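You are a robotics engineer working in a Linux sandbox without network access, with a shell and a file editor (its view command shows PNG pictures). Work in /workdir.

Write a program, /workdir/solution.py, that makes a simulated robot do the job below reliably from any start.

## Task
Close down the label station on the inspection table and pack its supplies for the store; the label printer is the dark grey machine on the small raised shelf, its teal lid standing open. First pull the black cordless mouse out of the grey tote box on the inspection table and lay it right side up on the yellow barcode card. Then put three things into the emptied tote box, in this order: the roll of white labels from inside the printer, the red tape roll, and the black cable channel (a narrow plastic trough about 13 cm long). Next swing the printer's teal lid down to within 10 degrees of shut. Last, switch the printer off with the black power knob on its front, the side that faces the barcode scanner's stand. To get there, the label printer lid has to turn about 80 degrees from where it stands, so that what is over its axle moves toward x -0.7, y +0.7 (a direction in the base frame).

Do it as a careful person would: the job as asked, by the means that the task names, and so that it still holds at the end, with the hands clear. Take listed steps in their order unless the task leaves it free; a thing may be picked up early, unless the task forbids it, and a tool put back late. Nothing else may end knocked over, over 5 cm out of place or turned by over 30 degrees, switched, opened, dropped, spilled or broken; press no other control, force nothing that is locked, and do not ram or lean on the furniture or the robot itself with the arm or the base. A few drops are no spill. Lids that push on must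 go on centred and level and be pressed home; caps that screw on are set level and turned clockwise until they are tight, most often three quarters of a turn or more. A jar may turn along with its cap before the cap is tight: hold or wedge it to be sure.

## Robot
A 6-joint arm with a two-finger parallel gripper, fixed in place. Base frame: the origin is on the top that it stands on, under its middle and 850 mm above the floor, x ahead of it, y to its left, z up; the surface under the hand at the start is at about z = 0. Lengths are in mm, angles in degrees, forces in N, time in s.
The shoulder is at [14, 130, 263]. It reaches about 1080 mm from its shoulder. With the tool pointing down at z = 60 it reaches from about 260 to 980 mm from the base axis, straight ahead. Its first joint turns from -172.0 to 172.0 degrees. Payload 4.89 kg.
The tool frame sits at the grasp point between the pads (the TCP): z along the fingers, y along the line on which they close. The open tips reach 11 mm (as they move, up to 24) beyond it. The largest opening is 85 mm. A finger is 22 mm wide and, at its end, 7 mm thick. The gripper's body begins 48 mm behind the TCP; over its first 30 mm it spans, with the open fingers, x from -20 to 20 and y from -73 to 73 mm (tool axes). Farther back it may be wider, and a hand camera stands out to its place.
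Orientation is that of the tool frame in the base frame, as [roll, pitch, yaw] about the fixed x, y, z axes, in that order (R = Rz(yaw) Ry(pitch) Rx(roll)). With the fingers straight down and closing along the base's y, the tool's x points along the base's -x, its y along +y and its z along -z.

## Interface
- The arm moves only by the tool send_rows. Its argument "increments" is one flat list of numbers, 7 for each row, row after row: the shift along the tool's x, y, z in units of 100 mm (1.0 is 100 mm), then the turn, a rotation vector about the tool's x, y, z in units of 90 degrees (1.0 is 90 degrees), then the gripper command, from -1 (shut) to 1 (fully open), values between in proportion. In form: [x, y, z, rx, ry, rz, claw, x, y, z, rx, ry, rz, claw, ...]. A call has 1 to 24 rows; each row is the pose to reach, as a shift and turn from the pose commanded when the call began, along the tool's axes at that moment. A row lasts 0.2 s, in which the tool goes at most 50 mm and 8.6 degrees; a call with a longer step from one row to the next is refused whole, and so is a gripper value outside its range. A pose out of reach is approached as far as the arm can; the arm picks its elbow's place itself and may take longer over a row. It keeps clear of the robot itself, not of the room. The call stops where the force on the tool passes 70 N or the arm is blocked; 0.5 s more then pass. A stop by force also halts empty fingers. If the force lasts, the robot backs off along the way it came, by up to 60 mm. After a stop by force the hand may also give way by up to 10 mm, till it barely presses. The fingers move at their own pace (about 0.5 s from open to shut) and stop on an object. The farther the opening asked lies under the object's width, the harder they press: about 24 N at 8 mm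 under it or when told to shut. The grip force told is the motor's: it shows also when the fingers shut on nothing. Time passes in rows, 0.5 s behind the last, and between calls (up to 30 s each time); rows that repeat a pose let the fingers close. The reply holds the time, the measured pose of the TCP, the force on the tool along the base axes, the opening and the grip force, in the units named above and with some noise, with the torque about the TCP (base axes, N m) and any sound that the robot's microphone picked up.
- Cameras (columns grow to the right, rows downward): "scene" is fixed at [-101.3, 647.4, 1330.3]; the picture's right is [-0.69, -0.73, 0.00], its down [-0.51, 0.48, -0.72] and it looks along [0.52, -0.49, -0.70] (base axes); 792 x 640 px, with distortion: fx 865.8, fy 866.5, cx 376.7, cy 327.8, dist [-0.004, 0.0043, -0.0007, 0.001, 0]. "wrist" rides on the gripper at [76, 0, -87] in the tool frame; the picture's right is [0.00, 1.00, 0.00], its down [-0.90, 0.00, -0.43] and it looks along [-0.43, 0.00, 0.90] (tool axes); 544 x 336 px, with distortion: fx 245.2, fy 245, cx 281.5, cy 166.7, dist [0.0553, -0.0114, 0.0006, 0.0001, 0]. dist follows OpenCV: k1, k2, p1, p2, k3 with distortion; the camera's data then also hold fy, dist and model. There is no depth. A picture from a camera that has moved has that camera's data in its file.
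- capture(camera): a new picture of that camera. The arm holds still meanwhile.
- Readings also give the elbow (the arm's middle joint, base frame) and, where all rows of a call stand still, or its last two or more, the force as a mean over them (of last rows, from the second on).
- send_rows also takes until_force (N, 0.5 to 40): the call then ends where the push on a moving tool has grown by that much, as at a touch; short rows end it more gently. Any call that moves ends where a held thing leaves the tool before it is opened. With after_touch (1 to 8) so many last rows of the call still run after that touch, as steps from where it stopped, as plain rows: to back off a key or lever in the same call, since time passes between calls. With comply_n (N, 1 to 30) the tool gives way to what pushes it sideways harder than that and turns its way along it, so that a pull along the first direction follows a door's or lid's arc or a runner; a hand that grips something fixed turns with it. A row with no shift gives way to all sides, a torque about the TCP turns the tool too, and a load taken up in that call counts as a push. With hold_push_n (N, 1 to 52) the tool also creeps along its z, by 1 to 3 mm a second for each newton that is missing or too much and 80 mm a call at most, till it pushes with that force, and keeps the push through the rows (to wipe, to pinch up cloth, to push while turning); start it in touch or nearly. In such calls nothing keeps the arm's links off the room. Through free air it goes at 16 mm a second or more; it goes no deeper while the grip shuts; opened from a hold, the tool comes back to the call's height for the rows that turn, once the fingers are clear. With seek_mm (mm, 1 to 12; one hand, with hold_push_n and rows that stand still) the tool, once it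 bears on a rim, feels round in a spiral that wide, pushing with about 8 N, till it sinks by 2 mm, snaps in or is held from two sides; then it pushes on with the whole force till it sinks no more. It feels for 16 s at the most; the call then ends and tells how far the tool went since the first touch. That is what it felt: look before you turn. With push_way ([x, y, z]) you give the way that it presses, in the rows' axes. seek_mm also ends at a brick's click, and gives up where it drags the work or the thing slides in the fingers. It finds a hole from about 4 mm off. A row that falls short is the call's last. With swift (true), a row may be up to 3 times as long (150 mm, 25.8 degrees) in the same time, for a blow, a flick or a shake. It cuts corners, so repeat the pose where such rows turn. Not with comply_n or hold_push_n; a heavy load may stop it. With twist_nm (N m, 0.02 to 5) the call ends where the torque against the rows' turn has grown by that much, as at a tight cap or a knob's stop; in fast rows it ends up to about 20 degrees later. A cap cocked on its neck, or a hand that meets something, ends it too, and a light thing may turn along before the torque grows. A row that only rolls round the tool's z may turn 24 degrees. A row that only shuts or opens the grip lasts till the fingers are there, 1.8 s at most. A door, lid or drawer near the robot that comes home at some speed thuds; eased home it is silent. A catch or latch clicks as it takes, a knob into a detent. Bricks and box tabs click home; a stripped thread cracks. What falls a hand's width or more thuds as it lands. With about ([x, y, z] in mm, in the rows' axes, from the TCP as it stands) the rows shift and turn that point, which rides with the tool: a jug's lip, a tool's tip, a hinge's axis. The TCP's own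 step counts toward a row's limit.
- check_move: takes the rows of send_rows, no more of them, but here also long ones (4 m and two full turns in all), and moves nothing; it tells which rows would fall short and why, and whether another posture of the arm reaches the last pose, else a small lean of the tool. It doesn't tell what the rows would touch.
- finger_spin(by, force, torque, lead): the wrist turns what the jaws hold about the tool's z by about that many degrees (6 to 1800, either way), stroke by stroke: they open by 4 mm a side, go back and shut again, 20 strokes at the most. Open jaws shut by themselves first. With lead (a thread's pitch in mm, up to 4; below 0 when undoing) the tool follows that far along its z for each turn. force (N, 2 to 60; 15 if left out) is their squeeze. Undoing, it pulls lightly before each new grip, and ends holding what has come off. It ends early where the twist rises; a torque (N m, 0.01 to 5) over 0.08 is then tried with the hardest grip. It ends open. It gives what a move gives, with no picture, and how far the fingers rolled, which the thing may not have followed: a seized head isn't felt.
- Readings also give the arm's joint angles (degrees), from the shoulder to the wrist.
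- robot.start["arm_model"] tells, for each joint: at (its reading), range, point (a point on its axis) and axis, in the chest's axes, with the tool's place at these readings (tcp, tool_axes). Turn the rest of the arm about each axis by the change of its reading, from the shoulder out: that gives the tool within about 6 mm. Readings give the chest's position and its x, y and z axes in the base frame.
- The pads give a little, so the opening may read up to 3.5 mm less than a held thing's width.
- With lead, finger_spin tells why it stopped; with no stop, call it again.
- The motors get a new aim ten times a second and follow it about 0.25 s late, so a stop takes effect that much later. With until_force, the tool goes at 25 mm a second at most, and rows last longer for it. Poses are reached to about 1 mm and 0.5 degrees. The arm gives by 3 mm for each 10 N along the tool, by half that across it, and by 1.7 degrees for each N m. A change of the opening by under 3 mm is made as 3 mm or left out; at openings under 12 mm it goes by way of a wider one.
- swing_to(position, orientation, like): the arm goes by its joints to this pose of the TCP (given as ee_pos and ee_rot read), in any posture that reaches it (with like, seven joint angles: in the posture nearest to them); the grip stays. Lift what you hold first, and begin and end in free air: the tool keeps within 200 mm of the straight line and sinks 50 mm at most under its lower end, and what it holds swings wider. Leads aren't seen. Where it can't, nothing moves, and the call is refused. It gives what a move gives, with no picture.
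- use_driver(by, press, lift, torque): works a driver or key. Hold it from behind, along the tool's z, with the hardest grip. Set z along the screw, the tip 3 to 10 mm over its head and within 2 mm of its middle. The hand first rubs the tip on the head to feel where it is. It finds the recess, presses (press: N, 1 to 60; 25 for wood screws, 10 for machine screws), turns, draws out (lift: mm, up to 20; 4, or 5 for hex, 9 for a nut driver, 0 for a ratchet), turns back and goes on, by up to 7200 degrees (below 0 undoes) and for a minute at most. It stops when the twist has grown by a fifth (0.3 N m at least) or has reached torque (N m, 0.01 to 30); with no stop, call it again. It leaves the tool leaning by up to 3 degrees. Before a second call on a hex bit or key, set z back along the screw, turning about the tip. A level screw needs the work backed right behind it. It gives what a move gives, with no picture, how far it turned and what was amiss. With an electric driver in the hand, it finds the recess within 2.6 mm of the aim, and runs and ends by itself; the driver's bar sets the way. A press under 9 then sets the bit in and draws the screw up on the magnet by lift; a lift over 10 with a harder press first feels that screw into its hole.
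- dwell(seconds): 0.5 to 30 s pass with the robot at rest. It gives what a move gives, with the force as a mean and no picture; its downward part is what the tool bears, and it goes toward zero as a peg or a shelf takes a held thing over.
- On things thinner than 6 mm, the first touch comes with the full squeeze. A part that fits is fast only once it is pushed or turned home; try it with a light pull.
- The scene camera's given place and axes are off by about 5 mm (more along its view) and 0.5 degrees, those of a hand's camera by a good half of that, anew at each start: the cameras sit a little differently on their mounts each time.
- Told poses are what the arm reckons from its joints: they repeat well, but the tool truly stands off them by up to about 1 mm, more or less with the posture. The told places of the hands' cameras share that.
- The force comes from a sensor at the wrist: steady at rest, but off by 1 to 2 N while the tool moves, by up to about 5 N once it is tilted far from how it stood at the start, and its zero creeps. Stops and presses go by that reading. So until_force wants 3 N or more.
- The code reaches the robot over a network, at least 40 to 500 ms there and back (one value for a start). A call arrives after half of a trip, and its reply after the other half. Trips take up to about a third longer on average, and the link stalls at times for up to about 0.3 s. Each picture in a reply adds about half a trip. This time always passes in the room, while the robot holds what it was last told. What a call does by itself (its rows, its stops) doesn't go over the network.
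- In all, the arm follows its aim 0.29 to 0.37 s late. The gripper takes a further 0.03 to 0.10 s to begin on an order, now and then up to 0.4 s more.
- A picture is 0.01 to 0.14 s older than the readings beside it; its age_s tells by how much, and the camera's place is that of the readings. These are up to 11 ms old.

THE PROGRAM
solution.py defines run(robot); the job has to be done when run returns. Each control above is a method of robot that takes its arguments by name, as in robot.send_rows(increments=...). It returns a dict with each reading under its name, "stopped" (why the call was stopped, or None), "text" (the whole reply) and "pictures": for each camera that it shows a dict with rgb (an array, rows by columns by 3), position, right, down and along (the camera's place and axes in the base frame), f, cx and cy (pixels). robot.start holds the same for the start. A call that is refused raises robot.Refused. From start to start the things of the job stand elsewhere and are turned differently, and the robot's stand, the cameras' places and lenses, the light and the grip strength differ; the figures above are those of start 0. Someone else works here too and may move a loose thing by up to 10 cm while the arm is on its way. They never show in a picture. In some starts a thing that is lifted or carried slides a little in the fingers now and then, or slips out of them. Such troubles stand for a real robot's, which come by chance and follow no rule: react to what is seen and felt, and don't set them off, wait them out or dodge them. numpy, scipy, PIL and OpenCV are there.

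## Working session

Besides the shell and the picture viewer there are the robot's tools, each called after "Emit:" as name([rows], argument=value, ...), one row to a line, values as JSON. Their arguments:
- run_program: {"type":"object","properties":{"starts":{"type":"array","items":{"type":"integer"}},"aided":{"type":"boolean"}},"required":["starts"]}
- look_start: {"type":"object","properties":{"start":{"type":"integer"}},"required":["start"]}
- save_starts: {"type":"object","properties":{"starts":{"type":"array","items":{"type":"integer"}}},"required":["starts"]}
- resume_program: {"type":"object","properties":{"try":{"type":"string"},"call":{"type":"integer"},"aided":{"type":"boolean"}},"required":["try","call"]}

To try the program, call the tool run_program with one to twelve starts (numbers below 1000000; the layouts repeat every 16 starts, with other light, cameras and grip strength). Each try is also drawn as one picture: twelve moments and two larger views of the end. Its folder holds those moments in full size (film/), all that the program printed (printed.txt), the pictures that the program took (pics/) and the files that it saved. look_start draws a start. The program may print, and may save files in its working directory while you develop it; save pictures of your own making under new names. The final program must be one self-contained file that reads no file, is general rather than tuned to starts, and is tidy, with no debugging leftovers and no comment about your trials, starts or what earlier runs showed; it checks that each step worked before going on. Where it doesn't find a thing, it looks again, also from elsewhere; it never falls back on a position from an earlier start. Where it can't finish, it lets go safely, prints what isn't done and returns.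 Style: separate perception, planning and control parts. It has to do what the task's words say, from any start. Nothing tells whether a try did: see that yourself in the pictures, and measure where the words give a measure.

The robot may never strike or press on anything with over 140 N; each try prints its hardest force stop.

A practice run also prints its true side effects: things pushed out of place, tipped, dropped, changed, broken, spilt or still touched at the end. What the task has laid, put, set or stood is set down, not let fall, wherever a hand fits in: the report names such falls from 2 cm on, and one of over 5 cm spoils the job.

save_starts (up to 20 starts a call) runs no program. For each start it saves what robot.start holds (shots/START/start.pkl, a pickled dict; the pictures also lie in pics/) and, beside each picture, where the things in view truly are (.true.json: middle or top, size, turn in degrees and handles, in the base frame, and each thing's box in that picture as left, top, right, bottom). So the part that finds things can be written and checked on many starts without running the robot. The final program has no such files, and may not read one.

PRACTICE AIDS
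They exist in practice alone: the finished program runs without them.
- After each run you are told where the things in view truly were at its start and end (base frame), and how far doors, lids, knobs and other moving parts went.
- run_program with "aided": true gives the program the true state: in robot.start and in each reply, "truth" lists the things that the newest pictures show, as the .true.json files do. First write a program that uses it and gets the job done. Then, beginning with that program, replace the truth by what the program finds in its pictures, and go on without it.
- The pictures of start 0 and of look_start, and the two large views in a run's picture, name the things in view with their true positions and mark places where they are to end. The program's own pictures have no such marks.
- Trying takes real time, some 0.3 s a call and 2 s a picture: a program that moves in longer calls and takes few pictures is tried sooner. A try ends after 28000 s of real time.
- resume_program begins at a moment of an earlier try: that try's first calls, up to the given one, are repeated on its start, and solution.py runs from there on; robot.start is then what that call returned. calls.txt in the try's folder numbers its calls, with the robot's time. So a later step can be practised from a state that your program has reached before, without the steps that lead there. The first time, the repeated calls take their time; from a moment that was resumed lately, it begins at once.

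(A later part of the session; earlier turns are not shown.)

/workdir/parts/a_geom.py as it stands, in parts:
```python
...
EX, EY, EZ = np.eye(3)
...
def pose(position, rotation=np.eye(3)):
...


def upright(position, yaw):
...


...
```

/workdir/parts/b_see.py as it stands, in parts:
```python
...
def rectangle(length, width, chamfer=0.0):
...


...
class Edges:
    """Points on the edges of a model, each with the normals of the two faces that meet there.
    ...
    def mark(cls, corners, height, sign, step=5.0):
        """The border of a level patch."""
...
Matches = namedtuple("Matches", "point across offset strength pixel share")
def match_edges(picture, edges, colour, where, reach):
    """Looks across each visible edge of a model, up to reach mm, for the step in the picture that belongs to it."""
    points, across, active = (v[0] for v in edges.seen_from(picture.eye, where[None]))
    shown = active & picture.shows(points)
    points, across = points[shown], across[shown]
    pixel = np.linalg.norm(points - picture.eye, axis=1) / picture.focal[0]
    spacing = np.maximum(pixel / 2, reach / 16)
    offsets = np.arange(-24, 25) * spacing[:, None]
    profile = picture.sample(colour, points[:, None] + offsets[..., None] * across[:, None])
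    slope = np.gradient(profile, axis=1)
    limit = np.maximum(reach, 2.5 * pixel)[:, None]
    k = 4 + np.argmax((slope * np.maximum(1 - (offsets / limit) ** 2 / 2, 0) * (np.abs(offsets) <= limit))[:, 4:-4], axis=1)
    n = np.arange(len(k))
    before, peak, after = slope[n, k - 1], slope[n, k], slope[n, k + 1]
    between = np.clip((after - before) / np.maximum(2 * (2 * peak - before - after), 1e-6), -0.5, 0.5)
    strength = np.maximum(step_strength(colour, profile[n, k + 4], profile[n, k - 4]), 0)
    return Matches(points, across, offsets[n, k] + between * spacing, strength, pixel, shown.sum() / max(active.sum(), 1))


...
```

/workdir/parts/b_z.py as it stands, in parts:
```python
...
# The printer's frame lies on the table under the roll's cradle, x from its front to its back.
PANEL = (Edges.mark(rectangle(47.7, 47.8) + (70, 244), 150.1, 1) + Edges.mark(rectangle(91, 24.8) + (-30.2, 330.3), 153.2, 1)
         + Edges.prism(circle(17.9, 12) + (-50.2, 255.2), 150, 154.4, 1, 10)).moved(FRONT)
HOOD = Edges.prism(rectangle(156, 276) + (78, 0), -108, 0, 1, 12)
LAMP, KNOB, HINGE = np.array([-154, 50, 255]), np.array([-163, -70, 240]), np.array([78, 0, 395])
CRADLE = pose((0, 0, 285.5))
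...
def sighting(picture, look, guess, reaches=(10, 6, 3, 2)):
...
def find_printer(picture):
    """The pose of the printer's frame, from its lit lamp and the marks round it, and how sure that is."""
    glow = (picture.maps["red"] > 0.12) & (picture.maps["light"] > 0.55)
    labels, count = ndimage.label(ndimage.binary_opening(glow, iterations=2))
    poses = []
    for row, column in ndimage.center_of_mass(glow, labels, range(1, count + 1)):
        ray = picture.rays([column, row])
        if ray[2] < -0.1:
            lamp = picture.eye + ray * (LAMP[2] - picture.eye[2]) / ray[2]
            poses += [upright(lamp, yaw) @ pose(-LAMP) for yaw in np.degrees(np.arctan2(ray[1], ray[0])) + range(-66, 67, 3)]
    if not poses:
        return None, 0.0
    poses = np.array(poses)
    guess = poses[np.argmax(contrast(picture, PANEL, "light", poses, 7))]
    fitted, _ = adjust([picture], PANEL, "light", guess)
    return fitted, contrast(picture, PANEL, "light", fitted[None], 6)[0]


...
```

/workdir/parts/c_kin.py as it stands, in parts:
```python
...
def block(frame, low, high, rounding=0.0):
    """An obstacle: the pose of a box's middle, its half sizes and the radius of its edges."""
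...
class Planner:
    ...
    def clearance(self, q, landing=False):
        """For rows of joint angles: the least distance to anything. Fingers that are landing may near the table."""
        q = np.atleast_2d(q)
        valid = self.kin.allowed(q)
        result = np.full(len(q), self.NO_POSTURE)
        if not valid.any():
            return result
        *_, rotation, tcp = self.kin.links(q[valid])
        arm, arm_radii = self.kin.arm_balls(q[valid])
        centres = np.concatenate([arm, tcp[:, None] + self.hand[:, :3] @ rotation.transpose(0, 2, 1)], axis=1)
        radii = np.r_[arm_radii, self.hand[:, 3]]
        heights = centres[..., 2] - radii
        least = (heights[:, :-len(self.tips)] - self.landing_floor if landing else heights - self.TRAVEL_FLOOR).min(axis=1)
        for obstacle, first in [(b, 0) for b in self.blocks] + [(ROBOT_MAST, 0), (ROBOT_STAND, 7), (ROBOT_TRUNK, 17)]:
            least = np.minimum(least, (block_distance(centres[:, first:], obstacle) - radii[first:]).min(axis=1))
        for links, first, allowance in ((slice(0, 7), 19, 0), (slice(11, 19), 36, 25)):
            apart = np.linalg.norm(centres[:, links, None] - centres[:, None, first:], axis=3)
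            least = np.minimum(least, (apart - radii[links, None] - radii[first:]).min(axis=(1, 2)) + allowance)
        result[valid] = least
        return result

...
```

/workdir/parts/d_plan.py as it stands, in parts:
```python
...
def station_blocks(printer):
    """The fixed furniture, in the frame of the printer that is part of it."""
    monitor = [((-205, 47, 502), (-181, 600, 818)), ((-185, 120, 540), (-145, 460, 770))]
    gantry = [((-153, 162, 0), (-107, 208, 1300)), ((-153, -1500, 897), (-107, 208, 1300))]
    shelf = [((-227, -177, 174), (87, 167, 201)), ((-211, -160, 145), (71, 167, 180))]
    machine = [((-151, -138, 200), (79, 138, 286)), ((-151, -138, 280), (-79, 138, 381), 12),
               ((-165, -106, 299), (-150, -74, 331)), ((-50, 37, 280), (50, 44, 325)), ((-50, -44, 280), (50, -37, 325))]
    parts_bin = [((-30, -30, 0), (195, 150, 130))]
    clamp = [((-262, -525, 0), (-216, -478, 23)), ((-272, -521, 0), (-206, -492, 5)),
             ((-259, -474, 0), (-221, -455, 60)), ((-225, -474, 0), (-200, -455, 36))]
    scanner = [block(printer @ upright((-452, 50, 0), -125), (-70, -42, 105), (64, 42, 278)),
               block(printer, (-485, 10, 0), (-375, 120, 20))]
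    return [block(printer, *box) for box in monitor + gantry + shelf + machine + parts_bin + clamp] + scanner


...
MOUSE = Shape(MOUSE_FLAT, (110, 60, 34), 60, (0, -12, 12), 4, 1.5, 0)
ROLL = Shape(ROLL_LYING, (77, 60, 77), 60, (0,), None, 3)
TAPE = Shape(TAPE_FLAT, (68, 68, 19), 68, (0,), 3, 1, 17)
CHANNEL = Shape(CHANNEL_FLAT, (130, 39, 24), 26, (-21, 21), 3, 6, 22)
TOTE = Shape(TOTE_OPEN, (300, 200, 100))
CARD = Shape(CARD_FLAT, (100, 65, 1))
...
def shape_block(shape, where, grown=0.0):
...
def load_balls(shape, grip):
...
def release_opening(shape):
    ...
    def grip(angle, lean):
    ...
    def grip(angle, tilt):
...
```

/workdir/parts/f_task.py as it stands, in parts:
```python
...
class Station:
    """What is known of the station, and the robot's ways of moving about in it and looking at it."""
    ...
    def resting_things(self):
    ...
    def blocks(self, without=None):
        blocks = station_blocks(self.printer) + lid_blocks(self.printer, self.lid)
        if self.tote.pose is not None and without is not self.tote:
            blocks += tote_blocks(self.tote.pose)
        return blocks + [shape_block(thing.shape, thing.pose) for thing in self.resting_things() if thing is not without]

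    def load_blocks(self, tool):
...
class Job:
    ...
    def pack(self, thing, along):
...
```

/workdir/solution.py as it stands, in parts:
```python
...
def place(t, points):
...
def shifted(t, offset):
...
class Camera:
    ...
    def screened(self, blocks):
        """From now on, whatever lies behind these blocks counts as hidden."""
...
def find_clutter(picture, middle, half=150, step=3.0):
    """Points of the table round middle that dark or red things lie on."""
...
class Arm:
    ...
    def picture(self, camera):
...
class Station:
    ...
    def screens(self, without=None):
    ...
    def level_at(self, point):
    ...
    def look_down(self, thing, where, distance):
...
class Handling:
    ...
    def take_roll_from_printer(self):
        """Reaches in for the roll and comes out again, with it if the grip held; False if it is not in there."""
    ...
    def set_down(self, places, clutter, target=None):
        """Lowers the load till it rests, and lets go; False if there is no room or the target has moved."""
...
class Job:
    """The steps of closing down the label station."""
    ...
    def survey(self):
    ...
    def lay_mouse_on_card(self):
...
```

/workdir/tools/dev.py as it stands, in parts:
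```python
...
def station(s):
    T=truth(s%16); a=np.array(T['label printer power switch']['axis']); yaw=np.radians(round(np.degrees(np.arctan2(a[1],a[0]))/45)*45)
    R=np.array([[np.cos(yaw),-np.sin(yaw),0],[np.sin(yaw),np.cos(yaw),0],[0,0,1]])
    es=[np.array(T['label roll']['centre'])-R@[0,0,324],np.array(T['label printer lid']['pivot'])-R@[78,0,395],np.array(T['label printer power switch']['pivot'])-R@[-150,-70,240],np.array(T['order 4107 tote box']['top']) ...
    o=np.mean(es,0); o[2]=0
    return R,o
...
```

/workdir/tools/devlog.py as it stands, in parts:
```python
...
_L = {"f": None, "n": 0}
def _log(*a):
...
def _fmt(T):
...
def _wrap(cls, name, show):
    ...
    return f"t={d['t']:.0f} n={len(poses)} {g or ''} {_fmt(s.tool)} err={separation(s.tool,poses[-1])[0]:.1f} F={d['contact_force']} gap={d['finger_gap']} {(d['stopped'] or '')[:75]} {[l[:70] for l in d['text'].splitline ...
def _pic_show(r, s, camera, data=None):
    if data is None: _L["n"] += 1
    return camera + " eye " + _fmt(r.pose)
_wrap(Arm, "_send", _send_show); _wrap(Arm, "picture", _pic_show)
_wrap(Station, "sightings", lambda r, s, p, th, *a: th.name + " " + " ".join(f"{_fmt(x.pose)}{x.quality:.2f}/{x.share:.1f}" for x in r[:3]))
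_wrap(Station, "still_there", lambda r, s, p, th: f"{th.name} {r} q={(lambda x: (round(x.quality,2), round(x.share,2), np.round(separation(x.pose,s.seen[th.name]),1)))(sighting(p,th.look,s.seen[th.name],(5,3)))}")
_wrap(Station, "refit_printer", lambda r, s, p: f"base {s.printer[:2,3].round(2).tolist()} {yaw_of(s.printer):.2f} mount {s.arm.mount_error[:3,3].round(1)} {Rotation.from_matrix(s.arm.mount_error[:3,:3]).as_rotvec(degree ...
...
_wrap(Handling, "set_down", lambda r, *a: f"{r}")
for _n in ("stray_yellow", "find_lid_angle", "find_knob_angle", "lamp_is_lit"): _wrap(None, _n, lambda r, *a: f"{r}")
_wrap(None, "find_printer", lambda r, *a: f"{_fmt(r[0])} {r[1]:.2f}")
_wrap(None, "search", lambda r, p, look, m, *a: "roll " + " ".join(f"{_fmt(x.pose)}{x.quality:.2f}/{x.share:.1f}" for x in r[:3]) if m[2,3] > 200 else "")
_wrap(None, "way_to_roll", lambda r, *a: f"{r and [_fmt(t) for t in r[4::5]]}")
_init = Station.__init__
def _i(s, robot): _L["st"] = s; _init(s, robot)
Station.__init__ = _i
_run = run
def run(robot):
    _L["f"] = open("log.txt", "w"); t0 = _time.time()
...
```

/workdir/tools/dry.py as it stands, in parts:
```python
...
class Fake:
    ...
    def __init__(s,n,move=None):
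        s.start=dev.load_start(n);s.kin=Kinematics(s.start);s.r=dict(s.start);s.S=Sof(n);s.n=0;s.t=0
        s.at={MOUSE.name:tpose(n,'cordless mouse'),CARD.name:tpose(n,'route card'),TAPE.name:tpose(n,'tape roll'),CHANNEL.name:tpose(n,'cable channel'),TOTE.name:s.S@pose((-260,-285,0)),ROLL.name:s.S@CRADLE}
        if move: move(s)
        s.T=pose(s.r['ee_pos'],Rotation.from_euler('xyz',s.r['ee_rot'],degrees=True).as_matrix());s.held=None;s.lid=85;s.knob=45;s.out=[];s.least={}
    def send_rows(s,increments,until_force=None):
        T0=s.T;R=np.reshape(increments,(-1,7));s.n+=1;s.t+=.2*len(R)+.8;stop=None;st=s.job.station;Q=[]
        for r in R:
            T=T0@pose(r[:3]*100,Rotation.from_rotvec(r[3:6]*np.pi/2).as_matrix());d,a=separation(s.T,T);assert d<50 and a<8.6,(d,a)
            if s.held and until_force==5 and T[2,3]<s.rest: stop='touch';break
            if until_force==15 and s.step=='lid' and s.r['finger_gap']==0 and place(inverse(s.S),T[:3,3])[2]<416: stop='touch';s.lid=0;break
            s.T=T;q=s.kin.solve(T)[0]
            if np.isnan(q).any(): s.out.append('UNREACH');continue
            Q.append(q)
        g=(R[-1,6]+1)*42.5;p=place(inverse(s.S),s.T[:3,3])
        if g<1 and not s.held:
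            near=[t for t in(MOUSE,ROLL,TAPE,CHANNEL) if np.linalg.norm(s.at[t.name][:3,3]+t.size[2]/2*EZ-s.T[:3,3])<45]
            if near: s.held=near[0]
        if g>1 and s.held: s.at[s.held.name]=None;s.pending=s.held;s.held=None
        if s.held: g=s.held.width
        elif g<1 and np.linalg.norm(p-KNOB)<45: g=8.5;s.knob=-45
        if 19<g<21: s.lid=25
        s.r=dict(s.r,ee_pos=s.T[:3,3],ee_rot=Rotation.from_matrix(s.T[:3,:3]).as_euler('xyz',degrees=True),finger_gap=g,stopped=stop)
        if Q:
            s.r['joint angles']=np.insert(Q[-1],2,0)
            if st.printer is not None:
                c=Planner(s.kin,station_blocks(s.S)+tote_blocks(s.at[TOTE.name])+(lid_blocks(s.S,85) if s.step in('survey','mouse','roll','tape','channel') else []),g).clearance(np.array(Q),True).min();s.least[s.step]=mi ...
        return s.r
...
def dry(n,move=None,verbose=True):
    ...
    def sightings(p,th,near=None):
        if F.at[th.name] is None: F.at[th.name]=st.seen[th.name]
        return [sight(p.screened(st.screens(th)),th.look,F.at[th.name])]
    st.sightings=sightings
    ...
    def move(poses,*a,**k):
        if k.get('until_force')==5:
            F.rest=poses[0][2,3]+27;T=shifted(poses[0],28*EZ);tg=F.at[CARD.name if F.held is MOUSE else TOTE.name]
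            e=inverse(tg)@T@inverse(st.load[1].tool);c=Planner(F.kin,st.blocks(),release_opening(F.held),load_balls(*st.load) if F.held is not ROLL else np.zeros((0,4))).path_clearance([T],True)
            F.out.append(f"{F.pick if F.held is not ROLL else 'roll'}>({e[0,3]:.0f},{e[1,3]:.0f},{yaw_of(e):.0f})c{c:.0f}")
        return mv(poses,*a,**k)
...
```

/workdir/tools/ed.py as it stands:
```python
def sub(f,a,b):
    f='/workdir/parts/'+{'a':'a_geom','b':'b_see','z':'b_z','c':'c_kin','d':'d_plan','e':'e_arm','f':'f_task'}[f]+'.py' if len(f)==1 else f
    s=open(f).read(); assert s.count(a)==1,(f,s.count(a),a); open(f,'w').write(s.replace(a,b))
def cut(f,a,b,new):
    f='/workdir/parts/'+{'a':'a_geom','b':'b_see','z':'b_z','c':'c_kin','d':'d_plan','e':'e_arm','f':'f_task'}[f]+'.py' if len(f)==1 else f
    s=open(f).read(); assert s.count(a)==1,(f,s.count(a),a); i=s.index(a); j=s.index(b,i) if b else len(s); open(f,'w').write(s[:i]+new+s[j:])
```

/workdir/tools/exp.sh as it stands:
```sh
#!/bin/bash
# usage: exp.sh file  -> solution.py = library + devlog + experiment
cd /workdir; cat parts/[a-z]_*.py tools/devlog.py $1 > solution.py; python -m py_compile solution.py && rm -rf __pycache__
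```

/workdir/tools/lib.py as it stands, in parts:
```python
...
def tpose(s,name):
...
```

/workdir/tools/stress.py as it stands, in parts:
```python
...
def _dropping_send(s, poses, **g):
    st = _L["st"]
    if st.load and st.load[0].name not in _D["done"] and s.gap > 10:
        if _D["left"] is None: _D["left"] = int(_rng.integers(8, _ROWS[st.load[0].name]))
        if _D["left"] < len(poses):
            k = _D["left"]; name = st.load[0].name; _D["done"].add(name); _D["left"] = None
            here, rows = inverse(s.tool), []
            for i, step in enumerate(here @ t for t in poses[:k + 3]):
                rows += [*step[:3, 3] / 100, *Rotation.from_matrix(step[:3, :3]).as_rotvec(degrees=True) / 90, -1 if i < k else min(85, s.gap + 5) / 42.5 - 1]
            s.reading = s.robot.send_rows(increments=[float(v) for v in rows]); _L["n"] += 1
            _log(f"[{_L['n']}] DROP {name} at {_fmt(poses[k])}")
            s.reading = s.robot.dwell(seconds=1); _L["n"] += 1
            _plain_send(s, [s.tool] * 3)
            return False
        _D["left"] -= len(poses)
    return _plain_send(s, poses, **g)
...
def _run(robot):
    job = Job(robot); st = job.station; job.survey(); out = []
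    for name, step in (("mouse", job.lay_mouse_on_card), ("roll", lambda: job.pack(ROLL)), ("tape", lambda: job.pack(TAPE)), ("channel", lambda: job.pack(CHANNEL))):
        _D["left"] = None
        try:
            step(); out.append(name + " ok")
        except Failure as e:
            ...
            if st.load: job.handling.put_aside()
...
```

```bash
    """The steps of closing down the label station."""

    def __init__(self, robot):
        self.station = Station(robot)
        self.handling = Handling(self.station)
        self.arm = self.station.arm

    def steps(self):
        """The roll and the tape go to the ends of the tote, to leave room for the channel between them."""
        station = self.station
        return [("find the things", self.survey),
                ("lay the mouse on the card", self.lay_mouse_on_card),
                ("put the label roll into the tote", lambda: self.pack(station.roll, 92)),
                ("put the red tape into the tote", lambda: self.pack(station.tape, -85)),
                ("put the cable channel into the tote", lambda: self.pack(station.channel, -5)),
                ("shut the printer's lid", self.shut_lid),
                ("switch the printer off", self.switch_off)]

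    def survey(self):
        station = self.station
        station.find_printer()
        scene = self.arm.first_picture("scene")
        for thing in (station.tote, station.card, station.tape, station.channel):
            station.notice(scene, thing)
        station.measure_printer()
        station.notice(station.locate(station.tote), station.mouse, station.tote.position)
        station.locate(station.card)

    # ---- the mouse and the supplies

    def lay_mouse_on_card(self):
        card = self.station.card
        self.handling.bring(self.station.mouse, card, lambda: places_on_card(card.pose), self.mouse_is_on_card)

    def mouse_is_on_card(self):
        mouse, card = self.station.mouse, self.station.card
        picture = self.station.locate(mouse)
        offset = place(inverse(card.pose), mouse.position)
        return abs(offset[0]) < 35 and abs(offset[1]) < 25 and stray_yellow(picture, card.pose) < 400

    def pack(self, thing, along):
        station, tote = self.station, self.station.tote

        def places():
            return places_in_tote(tote.pose, thing.shape, along, station.shelf_for(thing))

        before = station.locate_tote(), tote.pose, self.arm.tool
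        try:
            self.handling.bring(thing, tote, places, lambda: self.is_packed(thing))
        except NotFound:
            if not self.lies_jumbled_in_tote(thing, *before):
                raise

    def is_packed(self, thing):
        station = self.station
        if not station.notice(station.locate(station.tote), thing, station.tote.position):
            station.locate(thing)
        return station.in_tote(thing.position)

    def lies_jumbled_in_tote(self, thing, old_picture, old_tote, old_tool):
        """Whether a thing that fits none of its looks has come into the tote since a picture was taken."""
        station, tote = self.station, self.station.tote
        station.locate_tote()
        if station.held or not station.travel(tote.pose @ inverse(old_tote) @ old_tool):
            return False
        pictures = old_picture.screened([]), self.arm.picture("wrist")
        middle = find_newcomer(pictures, (old_tote, tote.pose), thing.all_shapes[0].look)
        if middle is not None:
            thing.pose = station.level_at(middle)
        return middle is not None

    # ---- the lid

    def shut_lid(self):
        for _ in range(6):
            angle = self.measure_lid()
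            if angle <= 6:
                return
            if angle > LID_PULLED + 12:
                self.pull_lid(angle)
            else:
                self.push_lid(angle)
        raise Failure("the lid did not shut")

    def measure_lid(self):
        station = self.station
        points = place(station.printer @ lid_frame(station.lid), [(x, 145, z) for x in (0, 151) for z in (0, -105)])
        for eye in LID_EYES:
            picture = station.look(eyes_near(station.printer, eye), points)
            angle, sureness = find_lid_angle(picture, station.printer) if picture else (None, 0)
            if sureness > 0.4:
                station.lid = angle
                return angle
        raise NotFound("the lid was not seen")

    def pull_lid(self, angle):
        """Swings the lid most of the way down by its handle, which lies loosely between the fingers."""
        station = self.station
        angles, way = way_of_handle(self.arm.kin, station.printer, angle)
        self.arm.set_opening(HANDLE_OPENING)
        if not station.travel(backed(way[0], 60)):
            raise Failure("there is no free way to the lid's handle")
        if station.move(way[:1], 6, until_force=8):
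            self.arm.set_opening(20)
            station.move(way, 10, 3, until_force=25)
            station.lid = angles[nearest(way, self.arm.tool)]
            self.arm.set_opening(32)
        station.move([backed(self.arm.tool, 60)], 10)

    def push_lid(self, angle):
        """Eases the lid home with the finger tips on its top."""
        station = self.station
        angles, way = way_of_push(self.arm.kin, station.printer, angle)
        self.arm.set_opening(0)
        if not station.travel(shifted(way[0], 25 * EZ)):
            raise Failure("there is no free way to the top of the lid")
        station.move(way, 6, until_force=15)
        station.lid = max(0, angles[nearest(way, self.arm.tool)])
        station.move([shifted(self.arm.tool, 60 * EZ)], 10)

    # ---- the power knob

    def switch_off(self):
        angle = KNOB_ON
        for _ in range(3):
            self.turn_knob(angle)
            angle, lit = self.read_panel()
            if not lit and angle < KNOB_OFF + 20:
                return
        raise Failure("the printer did not switch off")

    def turn_knob(self, angle):
        station = self.station
        self.arm.set_opening(KNOB_OPENING)
        way = way_of_knob(self.arm.kin, station.blocks(), station.printer, angle)
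        if not station.travel(backed(station.printer @ way[0], 60)):
            raise Failure("there is no free way to the power knob")
        station.refit_printer(self.arm.picture("wrist"))
        way = list(station.printer @ way)
        if station.move(way[:1], 4, until_force=6):
            self.arm.set_opening(0)
            if 3 < self.arm.gap < 14:
                station.move(way, 10, 4.5, until_force=25)
            self.arm.set_opening(25)
        station.move([backed(self.arm.tool, 60)], 8)

    def read_panel(self):
        """The knob's angle, and whether the lamp is lit."""
        station, printer = self.station, self.station.printer
        points = place(printer, [KNOB + (-20, 30, 0), KNOB + (-20, -30, 0), LAMP + (-10, 0, 0)])
        for eye in KNOB_EYES:
            picture = station.look(eyes_near(printer, eye, 0.1), points)
            if picture:
                (angle, sureness), lit = find_knob_angle(picture, printer), lamp_is_lit(picture, printer)
                if sureness > 0.15 and lit is not None:
                    return angle, lit
        raise NotFound("the power knob was not seen")

    def withdraw(self):
        """Lets go of anything held and takes the hand well clear."""
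        station = self.station
        if station.held:
            self.handling.put_aside()
        if station.tote.pose is not None:
            station.look_down(station.tote, station.tote.pose, 450)


def run(robot):
    job = Job(robot)
    steps = job.steps()
    try:
        while steps:
            steps[0][1]()
            steps.pop(0)
        print("The label station is closed down.")
    except (Failure, robot.Refused) as trouble:
        print(f"Stopped, as {trouble}. Not done: {'; '.join(name for name, _ in steps)}.")
    try:
        job.withdraw()
    except (Failure, Slipped, robot.Refused) as trouble:
        print(f"The hand could not be withdrawn: {trouble}.")
EOF
cat > /tmp/e.py <<'EOF'
import sys;sys.path.insert(0,'/workdir/tools')
from ed import *
sub('f','''            nearest = int(np.argmin([np.add(*separation(self.arm.tool, t)) for t in way]))
            if self.arm.follow(way[nearest::-1], 12, 4):
''','''            if self.arm.follow(way[nearest(way, self.arm.tool)::-1], 12, 4):
''')
sub('a','def partway(','''def nearest(poses, t):
    return int(np.argmin([np.add(*separation(t, other)) for other in poses]))


def partway(''')
sub('a','''    return pose(a[:3, 3] + share * (b[:3, 3] - a[:3, 3]), a[:3, :3] @ Rotation.from_rotvec(share * vector).as_matrix())
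''','''    rotation = a[:3, :3] @ Rotation.from_rotvec(share * vector).as_matrix()
    return pose(a[:3, 3] + share * (b[:3, 3] - a[:3, 3]), rotation)
''')
sub('c','''            nearest = int(np.argmin(np.linalg.norm(np.array(tree[0]) - target, axis=1)))
            step = target - tree[0][nearest]
            new = tree[0][nearest] + step * min(1, stride / max(np.linalg.norm(step), 1e-6))
            if not free(tree[0][nearest], new):
                return False
            tree[0].append(new)
            tree[1].append(nearest)
            return True

        def branch(tree):
            nodes, k = [], len(tree[0]) - 1
            while k >= 0:
                nodes.append(tree[0][k])
                k = tree[1][k]
            return nodes
''','''            nodes, parents = tree
            parent = int(np.argmin(np.linalg.norm(np.array(nodes) - target, axis=1)))
            step = target - nodes[parent]
            new = nodes[parent] + step * min(1, stride / max(np.linalg.norm(step), 1e-6))
            if not free(nodes[parent], new):
                return False
            nodes.append(new)
            parents.append(parent)
            return True

        def branch(tree):
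            (nodes, parents), way, k = tree, [], len(tree[0]) - 1
            while k >= 0:
                way.append(nodes[k])
                k = parents[k]
            return way
''')
sub('c','load=np.zeros((0, 4)), landing_floor','load=NO_LOAD, landing_floor')
sub('c','''(135, 75, 335))
''','''(135, 75, 335))
NO_LOAD = np.zeros((0, 4))
''')
sub('e','''class NoRoom(Failure):''','''class NotFound(Failure):
    """A thing is not seen, wherever the robot looks."""


class NoRoom(Failure):''')
sub('e','''    def picture(self, camera, data=None):
        data = data or self.robot.capture(camera=camera)["pictures"][camera]
''','''    def first_picture(self, camera):
        return self._developed(camera, self.robot.start["pictures"][camera])

    def picture(self, camera):
        return self._developed(camera, self.robot.capture(camera=camera)["pictures"][camera])

    def _developed(self, camera, data):
''')
sub('e','''        return pose(self.reading["ee_pos"], Rotation.from_euler("xyz", self.reading["ee_rot"], degrees=True).as_matrix())
''','''        rotation = Rotation.from_euler("xyz", self.reading["ee_rot"], degrees=True)
        return pose(self.reading["ee_pos"], rotation.as_matrix())
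''')
sub('d','''EYE_SHIFTS = [(0, 0, 0), (0, -30, 0), (0, 0, 30), (-30, 0, 0), (-25, -50, 40)]
''','')
sub('d','def ranked_views','''def eyes_near(frame, eye, cost_per_mm=0.05):
    shifts = np.array([(0, 0, 0), (0, -30, 0), (0, 0, 30), (-30, 0, 0), (-25, -50, 40)])
    return [(place(frame, eye + shift), cost_per_mm * np.linalg.norm(shift)) for shift in shifts]


def ranked_views''')
cut('d','LID_HANDLE =',None,'''LID_HANDLE = np.array([191.5, 0, -21.4])
LID_PULLED = 25
HANDLE_OPENING, KNOB_OPENING = 40, 28


def way_of_handle(kinematics, printer, start):
    """Lid angles from start down, and for each the tool with its fingers on either side of the handle bar."""
    angles = np.linspace(start, LID_PULLED, 2 + int((start - LID_PULLED) / 2))

    def grip(angle, lean):
        pointing = turn(EY, -np.interp(angle, (25, 40, 60, 85), (60, 52, 42, 32))) @ -EZ
        square = tool_pose(place(lid_frame(angle), LID_HANDLE), pointing, np.cross(EY, pointing))
        return printer @ backed(square @ pose((0, 0, 0), turn(EY, -lean)), 10)

    def clearance(angle, lean):
        blocks = station_blocks(printer) + lid_blocks(printer, angle, handle=False)
        return Planner(kinematics, blocks, HANDLE_OPENING).path_clearance([grip(angle, lean)])

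    best = max((25, 32, 18, 40), key=lambda lean: min(8, *(clearance(angle, lean) for angle in angles[::3])))
    return angles, [grip(angle, best) for angle in angles]


def way_of_push(kinematics, printer, start):
    """Lid angles from over start to past shut, and for each the tool with its shut finger tips on the lid's top."""
    angles = np.linspace(start + 4, -4, 23)
    spots = [place(lid_frame(angle), (125, 70, 0)) for angle in angles]
    ways = [[printer @ backed(tool_pose(spot, (0.3, 0.15, -1), turn(EZ, yaw) @ EY), tip_reach(0)) for spot in spots]
            for yaw in (0, 45, -45, 180)]
    planner = Planner(kinematics, station_blocks(printer), 0)
    return angles, max(ways, key=lambda way: min(planner.path_clearance(way), 25))


def way_of_knob(kinematics, blocks, printer, start):
    """Tool poses in the printer's frame that turn the knob off, tilted in its blade's plane to pass over the shelf."""
    def grip(angle, tilt):
        blade = knob_pointer(angle)
        pointing = np.cos(np.radians(tilt)) * EX - np.sin(np.radians(tilt)) * blade
        upper_corner = 23.5 * pointing + 11 * np.cross(pointing, np.cross(blade, EX))
        return tool_pose(KNOB + 2 * blade - upper_corner, pointing, np.cross(blade, EX))

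    angles = np.linspace(start, KNOB_OFF, 2 + int(abs(start - KNOB_OFF) / 4))
    ways = np.array([[grip(angle, tilt) for angle in angles] for tilt in (38, 42, 34, 46)])
    planner = Planner(kinematics, blocks, KNOB_OPENING)
    return max(ways, key=lambda way: min(planner.path_clearance([printer @ backed(t, 6) for t in way]), 6))
''')
# ---- adjust for one model
cut('b','def adjust(',None,'''def adjust(pictures, edges, colour, where, reaches=(10, 6, 3, 2), mount_spread=None):
    """Slides and turns a model until it lies on its edges in all the pictures.

    With mount_spread (mm, degrees), the camera's place on its mount is fitted too, and the pictures are
    corrected by it. Returns the model's pose and that correction.
    """
    mount, total = np.eye(4), np.zeros(9)
    shift_spread, turn_spread = mount_spread or (1e-6, 1e-6)
    spread = np.r_[300, 300, 2, [shift_spread] * 3, [np.radians(turn_spread)] * 3]
    for reach in reaches:
        found = [match_edges(picture, edges, colour, where, reach) for picture in pictures]
        slopes = np.vstack([np.c_[m.across[:, :2], np.cross(m.point - where[:3, 3], m.across)[:, 2],
                                  -m.across @ p.pose[:3, :3], -np.cross(m.point - p.eye, m.across) @ p.pose[:3, :3]]
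                            for m, p in zip(found, pictures)])
        offsets, weights, pixels = np.hstack([[m.offset, m.strength, m.pixel] for m in found])
        step = np.zeros(9)
        for _ in range(6):
            w = weights / pixels ** 2 / (1 + ((offsets - slopes @ step) / np.maximum(pixels, reach / 4)) ** 2)
            step = np.linalg.solve((slopes.T * w) @ slopes + np.diag(spread ** -2.0),
                                   (slopes.T * w) @ offsets - total / spread ** 2)
        total += step
        where = shifted(swung(where[:3, 3], EZ, np.degrees(step[2])) @ where, (*step[:2], 0))
        if mount_spread:
            change = pose(step[3:6], Rotation.from_rotvec(step[6:]).as_matrix())
            mount = mount @ change
            for picture in pictures:
                picture.pose = picture.pose @ change
    return where, mount


''')
sub('z','(fitted,), _ = adjust([picture], [(look.edges, look.colour)], [guess], reaches)','fitted, _ = adjust([picture], look.edges, look.colour, guess, reaches)')
sub('z','(fitted,), _ = adjust([picture], [(PANEL, "light")], [guess])','fitted, _ = adjust([picture], PANEL, "light", guess)')
cut('z','def is_sure','def find_printer','''def likelihood(s):
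    return s.quality * min(1, s.share / 0.7)


def is_sure(s, picture, least_share):
    return s.quality >= s.look.sure and s.share > least_share and np.linalg.norm(s.pose[:3, 3] - picture.eye) < 560


def level_grid(half, step, height=0.0):
    xs, ys = np.meshgrid(*[np.arange(-h, h + 1, step) for h in half])
    return np.stack([xs, ys, np.full(xs.shape, height)], axis=-1)


def search(picture, look, middle, half, guesses=()):
    """Sightings of a thing that rests within a level rectangle, the likeliest first."""
    step, yaw_step = (6.0, 10) if look.core < 100 else (9.0, 5)
    spots = place(middle, level_grid(half, step))
    probes = spots + 0.6 * look.height * EZ
    shown, value = picture.shows(probes), picture.sample(look.colour, probes)
    filled, seen = (ndimage.uniform_filter(mask.astype(float), round(look.core / step), mode="constant")
                    for mask in (shown & in_band(look, value), shown))
    seeds = spots[filled > look.fill * np.maximum(seen, 0.3)]
    if len(seeds):
        yaws = yaw_of(middle) + np.arange(0, max(look.period, 1), yaw_step)
        poses = np.repeat([upright((0, 0, 0), yaw) for yaw in yaws], len(seeds), axis=0)
        poses[:, :3, 3] = np.tile(seeds, (len(yaws), 1))
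        scores = contrast(picture, look.edges.thinned(80), look.colour, poses, 1.1 * step)
        guesses = [*guesses, *best_apart(poses, scores, 5, 20)]
    return sorted((sighting(picture, look, t) for t in guesses), key=likelihood, reverse=True)


''')
cut('z','def stray_yellow',None,'''def stray_yellow(picture, card, step=2.0):
    """The area round a card's supposed place, but outside it, that is as yellow as the card."""
    grid = level_grid((130, 130), step)
    points = place(card, grid)
    yellow = picture.shows(points) & in_band(CARD_FLAT, picture.sample("yellow", points))
    return np.sum(yellow & np.any(np.abs(grid[..., :2]) > (58, 40), axis=-1)) * step ** 2


def find_clutter(picture, middle, half=150, step=3.0):
    """Points of the table round middle that dark or red things lie on."""
    points = level_grid((half, half), step, 8.0) + middle * (1, 1, 0)
    taken = picture.shows(points) & ((picture.sample("light", points) < 0.42) | (picture.sample("red", points) > 0.6))
    return points[::2, ::2][ndimage.binary_opening(taken, np.ones((3, 3)))[::2, ::2]]


def find_newcomer(pictures, totes, look, step=2.0):
    """Where something of a look's colour has come into the tote between two like pictures, clear of its rim; or None."""
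    grid = level_grid((148, 98), step, TOTE_OPEN.height)
    points = [place(tote, grid) for tote in totes]
    old, new = (picture.sample(look.colour, p) for picture, p in zip(pictures, points))
    changed = step_strength(look.colour, *(new, old)[::int(look.edges.sign[0])]) > 0.6
    changed &= pictures[0].shows(points[0]) & pictures[1].shows(points[1]) & in_band(look, new)
    changed = ndimage.binary_opening(changed, np.ones((3, 3)))
    on_rim = np.any(np.abs(grid[..., :2]) > (140, 90), axis=-1)
    if changed.sum() * step ** 2 < 250 or (changed & on_rim).sum() * step ** 2 > 60:
        return None
    ray = points[1][changed].mean(axis=0) - pictures[1].eye
    return pictures[1].eye + ray * (25 - pictures[1].eye[2]) / ray[2]


''')
EOF
python /tmp/e.py; tools/build.sh final; awk 'length>120 {print FILENAME": "FNR": "length}' parts/[a-z]_*.py; python -m pyflakes solution.py 2>&1 | head; tail -25 runs/009_start33/solution.py | cut -c1-220
```

```text
1881 solution.py
parts/b_see.py: 218: 124
parts/b_see.py: 223: 122
parts/b_z.py: 33: 125
parts/b_z.py: 113: 125
parts/b_z.py: 169: 121
parts/c_kin.py: 151: 123
parts/d_plan.py: 11: 121
parts/f_task.py: 48: 121
python3.13: No module named pyflakes
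    for group, wanted in (((24,), None), ((28,), None), ((19,), None), ((26, 27), None), ((29, 30), None), ((32,), None)):
        T = np.tile(np.eye(4), (len(R), 1, 1)); T[:, :3, :3] = R; T[:, :3, 3] = place(S, (20, -330, 400))
        target = place(S, (20, -138 - 45, 470))
        for _ in range(5):
            q = kin.solve(T); ok = ~np.isnan(q[:, 0]); T, q = T[ok], q[ok]
            T[:, :3, 3] += target - kin.arm_balls(q)[0][:, group[0]]
        q = kin.solve(T); ok = ~np.isnan(q[:, 0]); T, q = T[ok], q[ok]
        a, r = kin.arm_balls(q); P = st.planner()
        C = np.concatenate([a, T[:, None, :3, 3] + P.hand[:, :3] @ T[:, :3, :3].transpose(0, 2, 1)], axis=1); rr = np.r_[r, P.hand[:, 3]]
        rr[11:21] += 20 * (19 not in group)
        D = np.min([block_distance(C, b) for b in bl], axis=0) - rr
        other = np.delete(D, [k for k in range(len(rr)) if min(abs(k - g) for g in group) <= (1 if len(group) > 1 or group[0] == 32 else 0)], axis=1).min(axis=1)
        score = np.minimum(other - D[:, group[0]], 18) - 0.01 * joint_distance(q, arm.joints)
        for k in np.argsort(-score)[:10]:
            out = shifted(T[k], -45 * S[:3, 1])
            if st.travel(out): break
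        else:
            print(group, "no route"); continue
        for d in range(27, -10, -3):
            arm.follow([shifted(T[k], -d * S[:3, 1])] * 2, 10)
            t = arm.reading["text"]; F = np.linalg.norm(arm.reading["contact_force"])
            if "leant" in t or F > 9: break
        a, r = kin.arm_balls(arm.joints); Dn = np.min([block_distance(a[0], b) for b in bl], axis=0) - 0
        print(group, d, [l for l in t.split("\n") if "leant" in l], round(F), arm.joints, "centre dist (+3 to true wall)", [(int(j), round(Dn[j])) for j in np.argsort(Dn)[:5]])
        arm.follow([out], 10)
```

```bash
cd /workdir; cat > /tmp/e.py <<'EOF'
import sys;sys.path.insert(0,'/workdir/tools')
from ed import *
sub('b','''    k = 4 + np.argmax((slope * np.maximum(1 - (offsets / limit) ** 2 / 2, 0) * (np.abs(offsets) <= limit))[:, 4:-4], axis=1)
''','''    nearness = (1 - (offsets / limit) ** 2 / 2) * (np.abs(offsets) <= limit)
    k = 4 + np.argmax((slope * nearness)[:, 4:-4], axis=1)
''')
sub('b','''    return Matches(points, across, offsets[n, k] + between * spacing, strength, pixel, shown.sum() / max(active.sum(), 1))
''','''    share = shown.sum() / max(active.sum(), 1)
    return Matches(points, across, offsets[n, k] + between * spacing, strength, pixel, share)
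''')
sub('z','''PANEL = (Edges.mark(rectangle(47.7, 47.8) + (70, 244), 150.1, 1) + Edges.mark(rectangle(91, 24.8) + (-30.2, 330.3), 153.2, 1)
''','''PANEL = (Edges.mark(rectangle(47.7, 47.8) + (70, 244), 150.1, 1)
         + Edges.mark(rectangle(91, 24.8) + (-30.2, 330.3), 153.2, 1)
''')
sub('z','''            poses += [upright(lamp, yaw) @ pose(-LAMP) for yaw in np.degrees(np.arctan2(ray[1], ray[0])) + range(-66, 67, 3)]
''','''            bearing = np.degrees(np.arctan2(ray[1], ray[0]))
            poses += [upright(lamp, bearing + yaw) @ pose(-LAMP) for yaw in range(-66, 67, 3)]
''')
sub('z','"""Where something of a look\'s colour has come into the tote between two like pictures, clear of its rim; or None."""','"""Where something of a look\'s colour came into the tote between two like pictures, clear of its rim; or None."""')
sub('c','''        least = (heights[:, :-len(self.tips)] - self.landing_floor if landing else heights - self.TRAVEL_FLOOR).min(axis=1)
''','''        heights = heights[:, :-len(self.tips)] - self.landing_floor if landing else heights - self.TRAVEL_FLOOR
        least = heights.min(axis=1)
''')
sub('d','''    machine = [((-151, -138, 200), (79, 138, 286)), ((-151, -138, 280), (-79, 138, 381), 12),
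               ((-165, -106, 299), (-150, -74, 331)), ((-50, 37, 280), (50, 44, 325)), ((-50, -44, 280), (50, -37, 325))]
''','''    machine = [((-151, -138, 200), (79, 138, 286)), ((-151, -138, 280), (-79, 138, 381), 12),
               ((-165, -106, 299), (-150, -74, 331))]
    cradle = [((-50, 37, 280), (50, 44, 325)), ((-50, -44, 280), (50, -37, 325))]
''')
sub('d','''    return [block(printer, *box) for box in monitor + gantry + shelf + machine + parts_bin + clamp] + scanner''','''    return [block(printer, *box) for box in monitor + gantry + shelf + machine + cradle + parts_bin + clamp] + scanner''')
sub('f','''        return blocks + [shape_block(thing.shape, thing.pose) for thing in self.resting_things() if thing is not without]
''','''        others = [thing for thing in self.resting_things() if thing is not without]
        return blocks + [shape_block(thing.shape, thing.pose) for thing in others]
''')
D='/workdir/tools/devlog.py'
sub(D,'''def _pic_show(r, s, camera, data=None):
    if data is None: _L["n"] += 1
''','''def _pic_show(r, s, camera):
    _L["n"] += 1
''')
sub(D,'''f"{_fmt(x.pose)}{x.quality:.2f}/{x.share:.1f}" for x in r[:3]))
_wrap(Station, "still_there"''','''f"{_fmt(x.pose)}{x.quality:.2f}/{x.share:.1f}{'' if x.look is th.all_shapes[0].look else '#%d' % [k.look is x.look for k in th.all_shapes].index(True)}" for x in r[:3]))
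_wrap(Station, "still_there"''')
sub(D,'s.seen[th.name]),1)))(sighting(p,th.look,s.seen[th.name],(5,3)))','th.pose),1)))(sighting(p,th.shape.look,th.pose,(5,3)))')
sub(D,'"find_knob_angle", "lamp_is_lit")','"find_knob_angle", "lamp_is_lit", "find_newcomer")')
sub(D,'''_wrap(None, "search", lambda r, p, look, m, *a: "roll " + " ".join(f"{_fmt(x.pose)}{x.quality:.2f}/{x.share:.1f}" for x in r[:3]) if m[2,3] > 200 else "")''','''_wrap(None, "search", lambda r, p, look, m, *a: "roll " + " ".join(f"{_fmt(x.pose)}{x.quality:.2f}/{x.share:.1f}" for x in r[:3]) if m[2,3] > 200 else "")
_wrap(None, "find_roll_in_printer", lambda r, *a: _fmt(r))
_check = Station.check_load
def _checked(s):
    try: _check(s)
    except Slipped as e: _log(f"[{_L['n']}] SLIP {e} at {_fmt(s.arm.tool)}"); print("slip", e); raise
Station.check_load = _checked''')
S='/workdir/tools/stress.py'
s=open(S).read().replace('st.load[0].name','st.held.name').replace('st.load','st.held').replace('job.pack(ROLL)','job.pack(st.roll, 92)').replace('job.pack(TAPE)','job.pack(st.tape, -85)').replace('job.pack(CHANNEL)','job.pack(st.channel, -5)');open(S,'w').write(s)
S='/workdir/tools/dry.py'
s=open(S).read()
s=s.replace("s.at={MOUSE.name:tpose(n,'cordless mouse'),CARD.name:tpose(n,'route card'),TAPE.name:tpose(n,'tape roll'),CHANNEL.name:tpose(n,'cable channel'),TOTE.name:s.S@pose((-260,-285,0)),ROLL.name:s.S@CRADLE}","s.at={'mouse':tpose(n,'cordless mouse'),'barcode card':tpose(n,'route card'),'red tape roll':tpose(n,'tape roll'),'cable channel':tpose(n,'cable channel'),'tote box':s.S@pose((-260,-285,0)),'label roll':s.S@CRADLE}")
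s=s.replace("near=[t for t in(MOUSE,ROLL,TAPE,CHANNEL) if np.linalg.norm(s.at[t.name][:3,3]+t.size[2]/2*EZ","near=[t for t in(st.mouse,st.roll,st.tape,st.channel) if s.at[t.name] is not None and np.linalg.norm(s.at[t.name][:3,3]+t.shape.size[2]/2*EZ").replace("g=s.held.width","g=s.held.shape.width").replace("TOTE.name","'tote box'").replace("ROLL.name","'label roll'").replace("CARD.name if F.held is MOUSE","'barcode card' if F.held is st.mouse").replace("st.seen[th.name]","th.pose").replace("th.look,F.at","th.shape.look,F.at").replace("st.load[1].tool","st.grip.tool").replace("release_opening(F.held),load_balls(*st.load) if F.held is not ROLL","release_opening(F.held.shape),load_balls(st.held.shape,st.grip) if F.held is not st.roll").replace("F.held is not ROLL","F.held is not st.roll").replace('job.pack(ROLL)','job.pack(st.roll, 92)').replace('job.pack(TAPE)','job.pack(st.tape, -85)').replace('job.pack(CHANNEL)','job.pack(st.channel, -5)')
open(S,'w').write(s)
EOF
python /tmp/e.py; nproc; for n in 0 5 10 15; do python tools/dry.py $n & done; wait
```

```text
2
0 mouse t10 l0 c2>(0,-0,180)c19 | roll>(84,0,180)c19 | red t t10 l0 c1>(-84,-10,-0)c14 | cable t-10 l-4 c9>(-12,-10,-90)c5 [24, 14, 6, 14, 12, 10, 13, 28] 128 324 89s
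15 mouse t10 l0 c2>(-0,0,-180)c19 | roll>(84,0,180)c19 | red t t-10 l0 c1>(-84,10,60)c14 | cable t10 l0 c7>(-6,-10,60)c8 [22, 14, 7, 14, 15, 10, 13, 24] 128 310 143s
5 mouse t10 l0 c2>(-0,-0,180)c19 | roll>(84,0,180)c19 | red t t10 l0 c2>(-84,10,30)c14 | cable t0 l0 c5>(0,10,-60)c5 [30, 14, 6, 12, 6, 10, 13, 26] 134 333 149s
10 mouse t10 l0 c2>(0,-0,180)c19 | roll>(84,0,180)c19 | red t t10 l0 c1>(-84,10,60)c14 | cable t-10 l0 c7>(-6,-10,60)c8 [23, 13, 6, 14, 10, 10, 13, 28] 132 320 163s
```

```bash
cd /workdir; cat > /tmp/x.py <<'EOF'


def _run(robot):
    job = Job(robot); st = job.station; H = job.handling; arm = st.arm
    job.survey(); job.lay_mouse_on_card()
    H.take_roll_from_printer()
    if not st.held: print("no roll"); return
    middle = place(st.printer, (-30, -470, 0))
    pic = st.look_down(st.card, st.level_at(middle), 330)
    clutter = find_clutter(pic.screened(st.screens()), middle, 200)
    yaw = int(st.printer[0, 3]) * 37 % 180
    poses = np.array([upright(middle + (x, y, 0), yaw + d) for x in range(-60, 61, 20) for y in range(-60, 61, 20) for d in (0, 180)])
    H.set_down((poses, np.zeros(len(poses))), clutter)
    where = st.roll.pose
    _log("ROLL", where.tolist())
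    arm.picture("wrist")
    for shift in [(0, 0, 0), (120, 0, 0), (-100, 60, 0), (0, -130, 0), (60, 110, 0)]:
        st.look_down(st.roll, shifted(where, shift), 330)
    st.look_down(st.tote, st.tote.pose, 450); arm.picture("scene")
    H.take_roll_from_printer()
EOF
tools/exp.sh /tmp/x.py; cp solution.py /tmp/sol_exp.py
```

```text
(no output)
```

Emit:
run_program(starts=[115,116,119], aided=true)

```text
start 115: the program ran to its end; ended at 208 s after 75 calls; force stops 0; side effects: none; picture: runs/022_start115/film.png
truly, at the start (base frame, mm): cordless mouse middle [516.0, 21.0, 21.0], turned 135.0 degrees; route card middle [549.0, -290.0, 0.0], turned -112.0 degrees; label roll middle [902.0, 39.0, 324.0], turned -135.0 degrees; order 4107 tote box top [516.0, 21.0, 4.0], turned 135.0 degrees; tape roll middle [728.0, -86.0, 10.0], turned -43.0 degrees; cable channel middle [838.0, -260.0, 12.0], turned 153.0 degrees; label printer lid middle [927.0, 13.0, 493.0], turned to 85.0 degrees (shut 0.0, open 85.0); label printer power switch middle [738.0, 104.0, 240.0], turned to 90.0 degrees (shut 0.0, open 90.0)
truly, at the end (base frame, mm): cordless mouse middle [548.0, -292.0, 18.0], turned 159.0 degrees; route card middle [549.0, -290.0, 0.0], turned -112.0 degrees; label roll middle [489.0, -213.0, 39.0], turned 126.0 degrees; order 4107 tote box top [516.0, 21.0, 4.0], turned 135.0 degrees; tape roll middle [728.0, -86.0, 10.0], turned -43.0 degrees; cable channel middle [838.0, -260.0, 12.0], turned 153.0 degrees; label printer lid middle [927.0, 13.0, 493.0], turned to 85.0 degrees (shut 0.0, open 85.0); label printer power switch middle [738.0, 104.0, 240.0], turned to 90.0 degrees (shut 0.0, open 90.0); label printer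 print button middle [727.0, 86.0, 315.0], slid to -0.0 (shut 0.0, open 5.0); barcode scanner middle [617.0, 394.0, 194.0], turned -170.0 degrees
truly, parts that move: label printer lid turns from 0 (shut) to 85 (open) degrees: 85 at the start, 85 to 85 on the way, 85 at the end; label printer power switch turns from 0 (shut) to 90 (open) degrees: 90 at the start, 90 to 90 on the way, 90 at the end; label printer print button slides from 0 (shut) to 5 (open) mm: -0 at the start, -0 to -0 on the way, -0 at the end; grey holder clamp turns from 0 (shut) to 90 (open) degrees: 0 at the start, 0 to 0 on the way, 0 at the end; blue holder clamp turns from 0 (shut) to 90 (open) degrees: 0 at the start, 0 to 0 on the way, 0 at the end
[] calls 75 wall 648 cpu 22

start 116: the program ran to its end; ended at 248 s after 84 calls; force stops 0; side effects: mouse tipped; picture: runs/022_start116/film.png
truly, at the start (base frame, mm): cordless mouse middle [445.0, -50.0, 21.0], turned 135.0 degrees; route card middle [520.0, -351.0, 0.0], turned 24.0 degrees; label roll middle [831.0, -32.0, 324.0], turned -135.0 degrees; order 4107 tote box top [445.0, -50.0, 4.0], turned 135.0 degrees; tape roll middle [395.0, -274.0, 10.0], turned -102.0 degrees; cable channel middle [760.0, -325.0, 12.0], turned -36.0 degrees; label printer lid middle [856.0, -57.0, 493.0], turned to 85.0 degrees (shut 0.0, open 85.0); label printer power switch middle [667.0, 33.0, 240.0], turned to 90.0 degrees (shut 0.0, open 90.0)
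truly, at the end (base frame, mm): cordless mouse middle [520.0, -351.0, 18.0], turned -66.0 degrees; route card middle [520.0, -351.0, 0.0], turned 24.0 degrees; label roll middle [416.0, -364.0, 40.0], turned -160.0 degrees; order 4107 tote box top [445.0, -50.0, 4.0], turned 135.0 degrees; tape roll middle [395.0, -274.0, 10.0], turned -102.0 degrees; cable channel middle [760.0, -325.0, 12.0], turned -36.0 degrees; label printer lid middle [856.0, -57.0, 493.0], turned to 85.0 degrees (shut 0.0, open 85.0); label printer power switch middle [667.0, 33.0, 240.0], turned to 90.0 degrees (shut 0.0, open 90.0); label printer print button middle [656.0, 16.0, 315.0], slid to -0.0 (shut 0.0, open 5.0)
truly, parts that move: label printer lid turns from 0 (shut) to 85 (open) degrees: 85 at the start, 85 to 85 on the way, 85 at the end; label printer power switch turns from 0 (shut) to 90 (open) degrees: 90 at the start, 90 to 90 on the way, 90 at the end; label printer print button slides from 0 (shut) to 5 (open) mm: -0 at the start, -0 to -0 on the way, -0 at the end; grey holder clamp turns from 0 (shut) to 90 (open) degrees: 0 at the start, 0 to 0 on the way, 0 at the end; blue holder clamp turns from 0 (shut) to 90 (open) degrees: 0 at the start, 0 to 0 on the way, 0 at the end
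slip mouse
[] calls 84 wall 804 cpu 54

start 119: the program ran to its end; ended at 233 s after 74 calls; force stops 0; side effects: none; picture: runs/022_start119/film.png
truly, at the start (base frame, mm): cordless mouse middle [300.0, 380.0, 21.0], turned 180.0 degrees; route card middle [513.0, 123.0, 0.0], turned 30.0 degrees; label roll middle [560.0, 665.0, 324.0], turned -90.0 degrees; order 4107 tote box top [300.0, 380.0, 4.0], turned 180.0 degrees; tape roll middle [654.0, 314.0, 10.0], turned -76.0 degrees; cable channel middle [837.0, 467.0, 12.0], turned -87.0 degrees; label printer lid middle [597.0, 665.0, 493.0], turned to 85.0 degrees (shut 0.0, open 85.0); label printer power switch middle [398.0, 595.0, 240.0], turned to 90.0 degrees (shut 0.0, open 90.0)
truly, at the end (base frame, mm): cordless mouse middle [513.0, 122.0, 18.0], turned 120.0 degrees; route card middle [513.0, 123.0, 0.0], turned 30.0 degrees; label roll middle [470.0, 196.0, 40.0], turned 110.0 degrees; order 4107 tote box top [300.0, 380.0, 4.0], turned 180.0 degrees; tape roll middle [654.0, 314.0, 10.0], turned -76.0 degrees; cable channel middle [837.0, 467.0, 12.0], turned -87.0 degrees; label printer lid middle [597.0, 665.0, 493.0], turned to 85.0 degrees (shut 0.0, open 85.0); label printer power switch middle [398.0, 595.0, 240.0], turned to 90.0 degrees (shut 0.0, open 90.0); label printer print button middle [403.0, 575.0, 315.0], slid to -0.0 (shut 0.0, open 5.0); barcode scanner middle [108.0, 714.0, 194.0], turned -125.0 degrees
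truly, parts that move: label printer lid turns from 0 (shut) to 85 (open) degrees: 85 at the start, 85 to 85 on the way, 85 at the end; label printer power switch turns from 0 (shut) to 90 (open) degrees: 90 at the start, 90 to 90 on the way, 90 at the end; label printer print button slides from 0 (shut) to 5 (open) mm: -0 at the start, -0 to -0 on the way, -0 at the end; grey holder clamp turns from 0 (shut) to 90 (open) degrees: 0 at the start, 0 to 0 on the way, 0 at the end; blue holder clamp turns from 0 (shut) to 90 (open) degrees: 0 at the start, 0 to 0 on the way, 0 at the end
[] calls 74 wall 729 cpu 24
```

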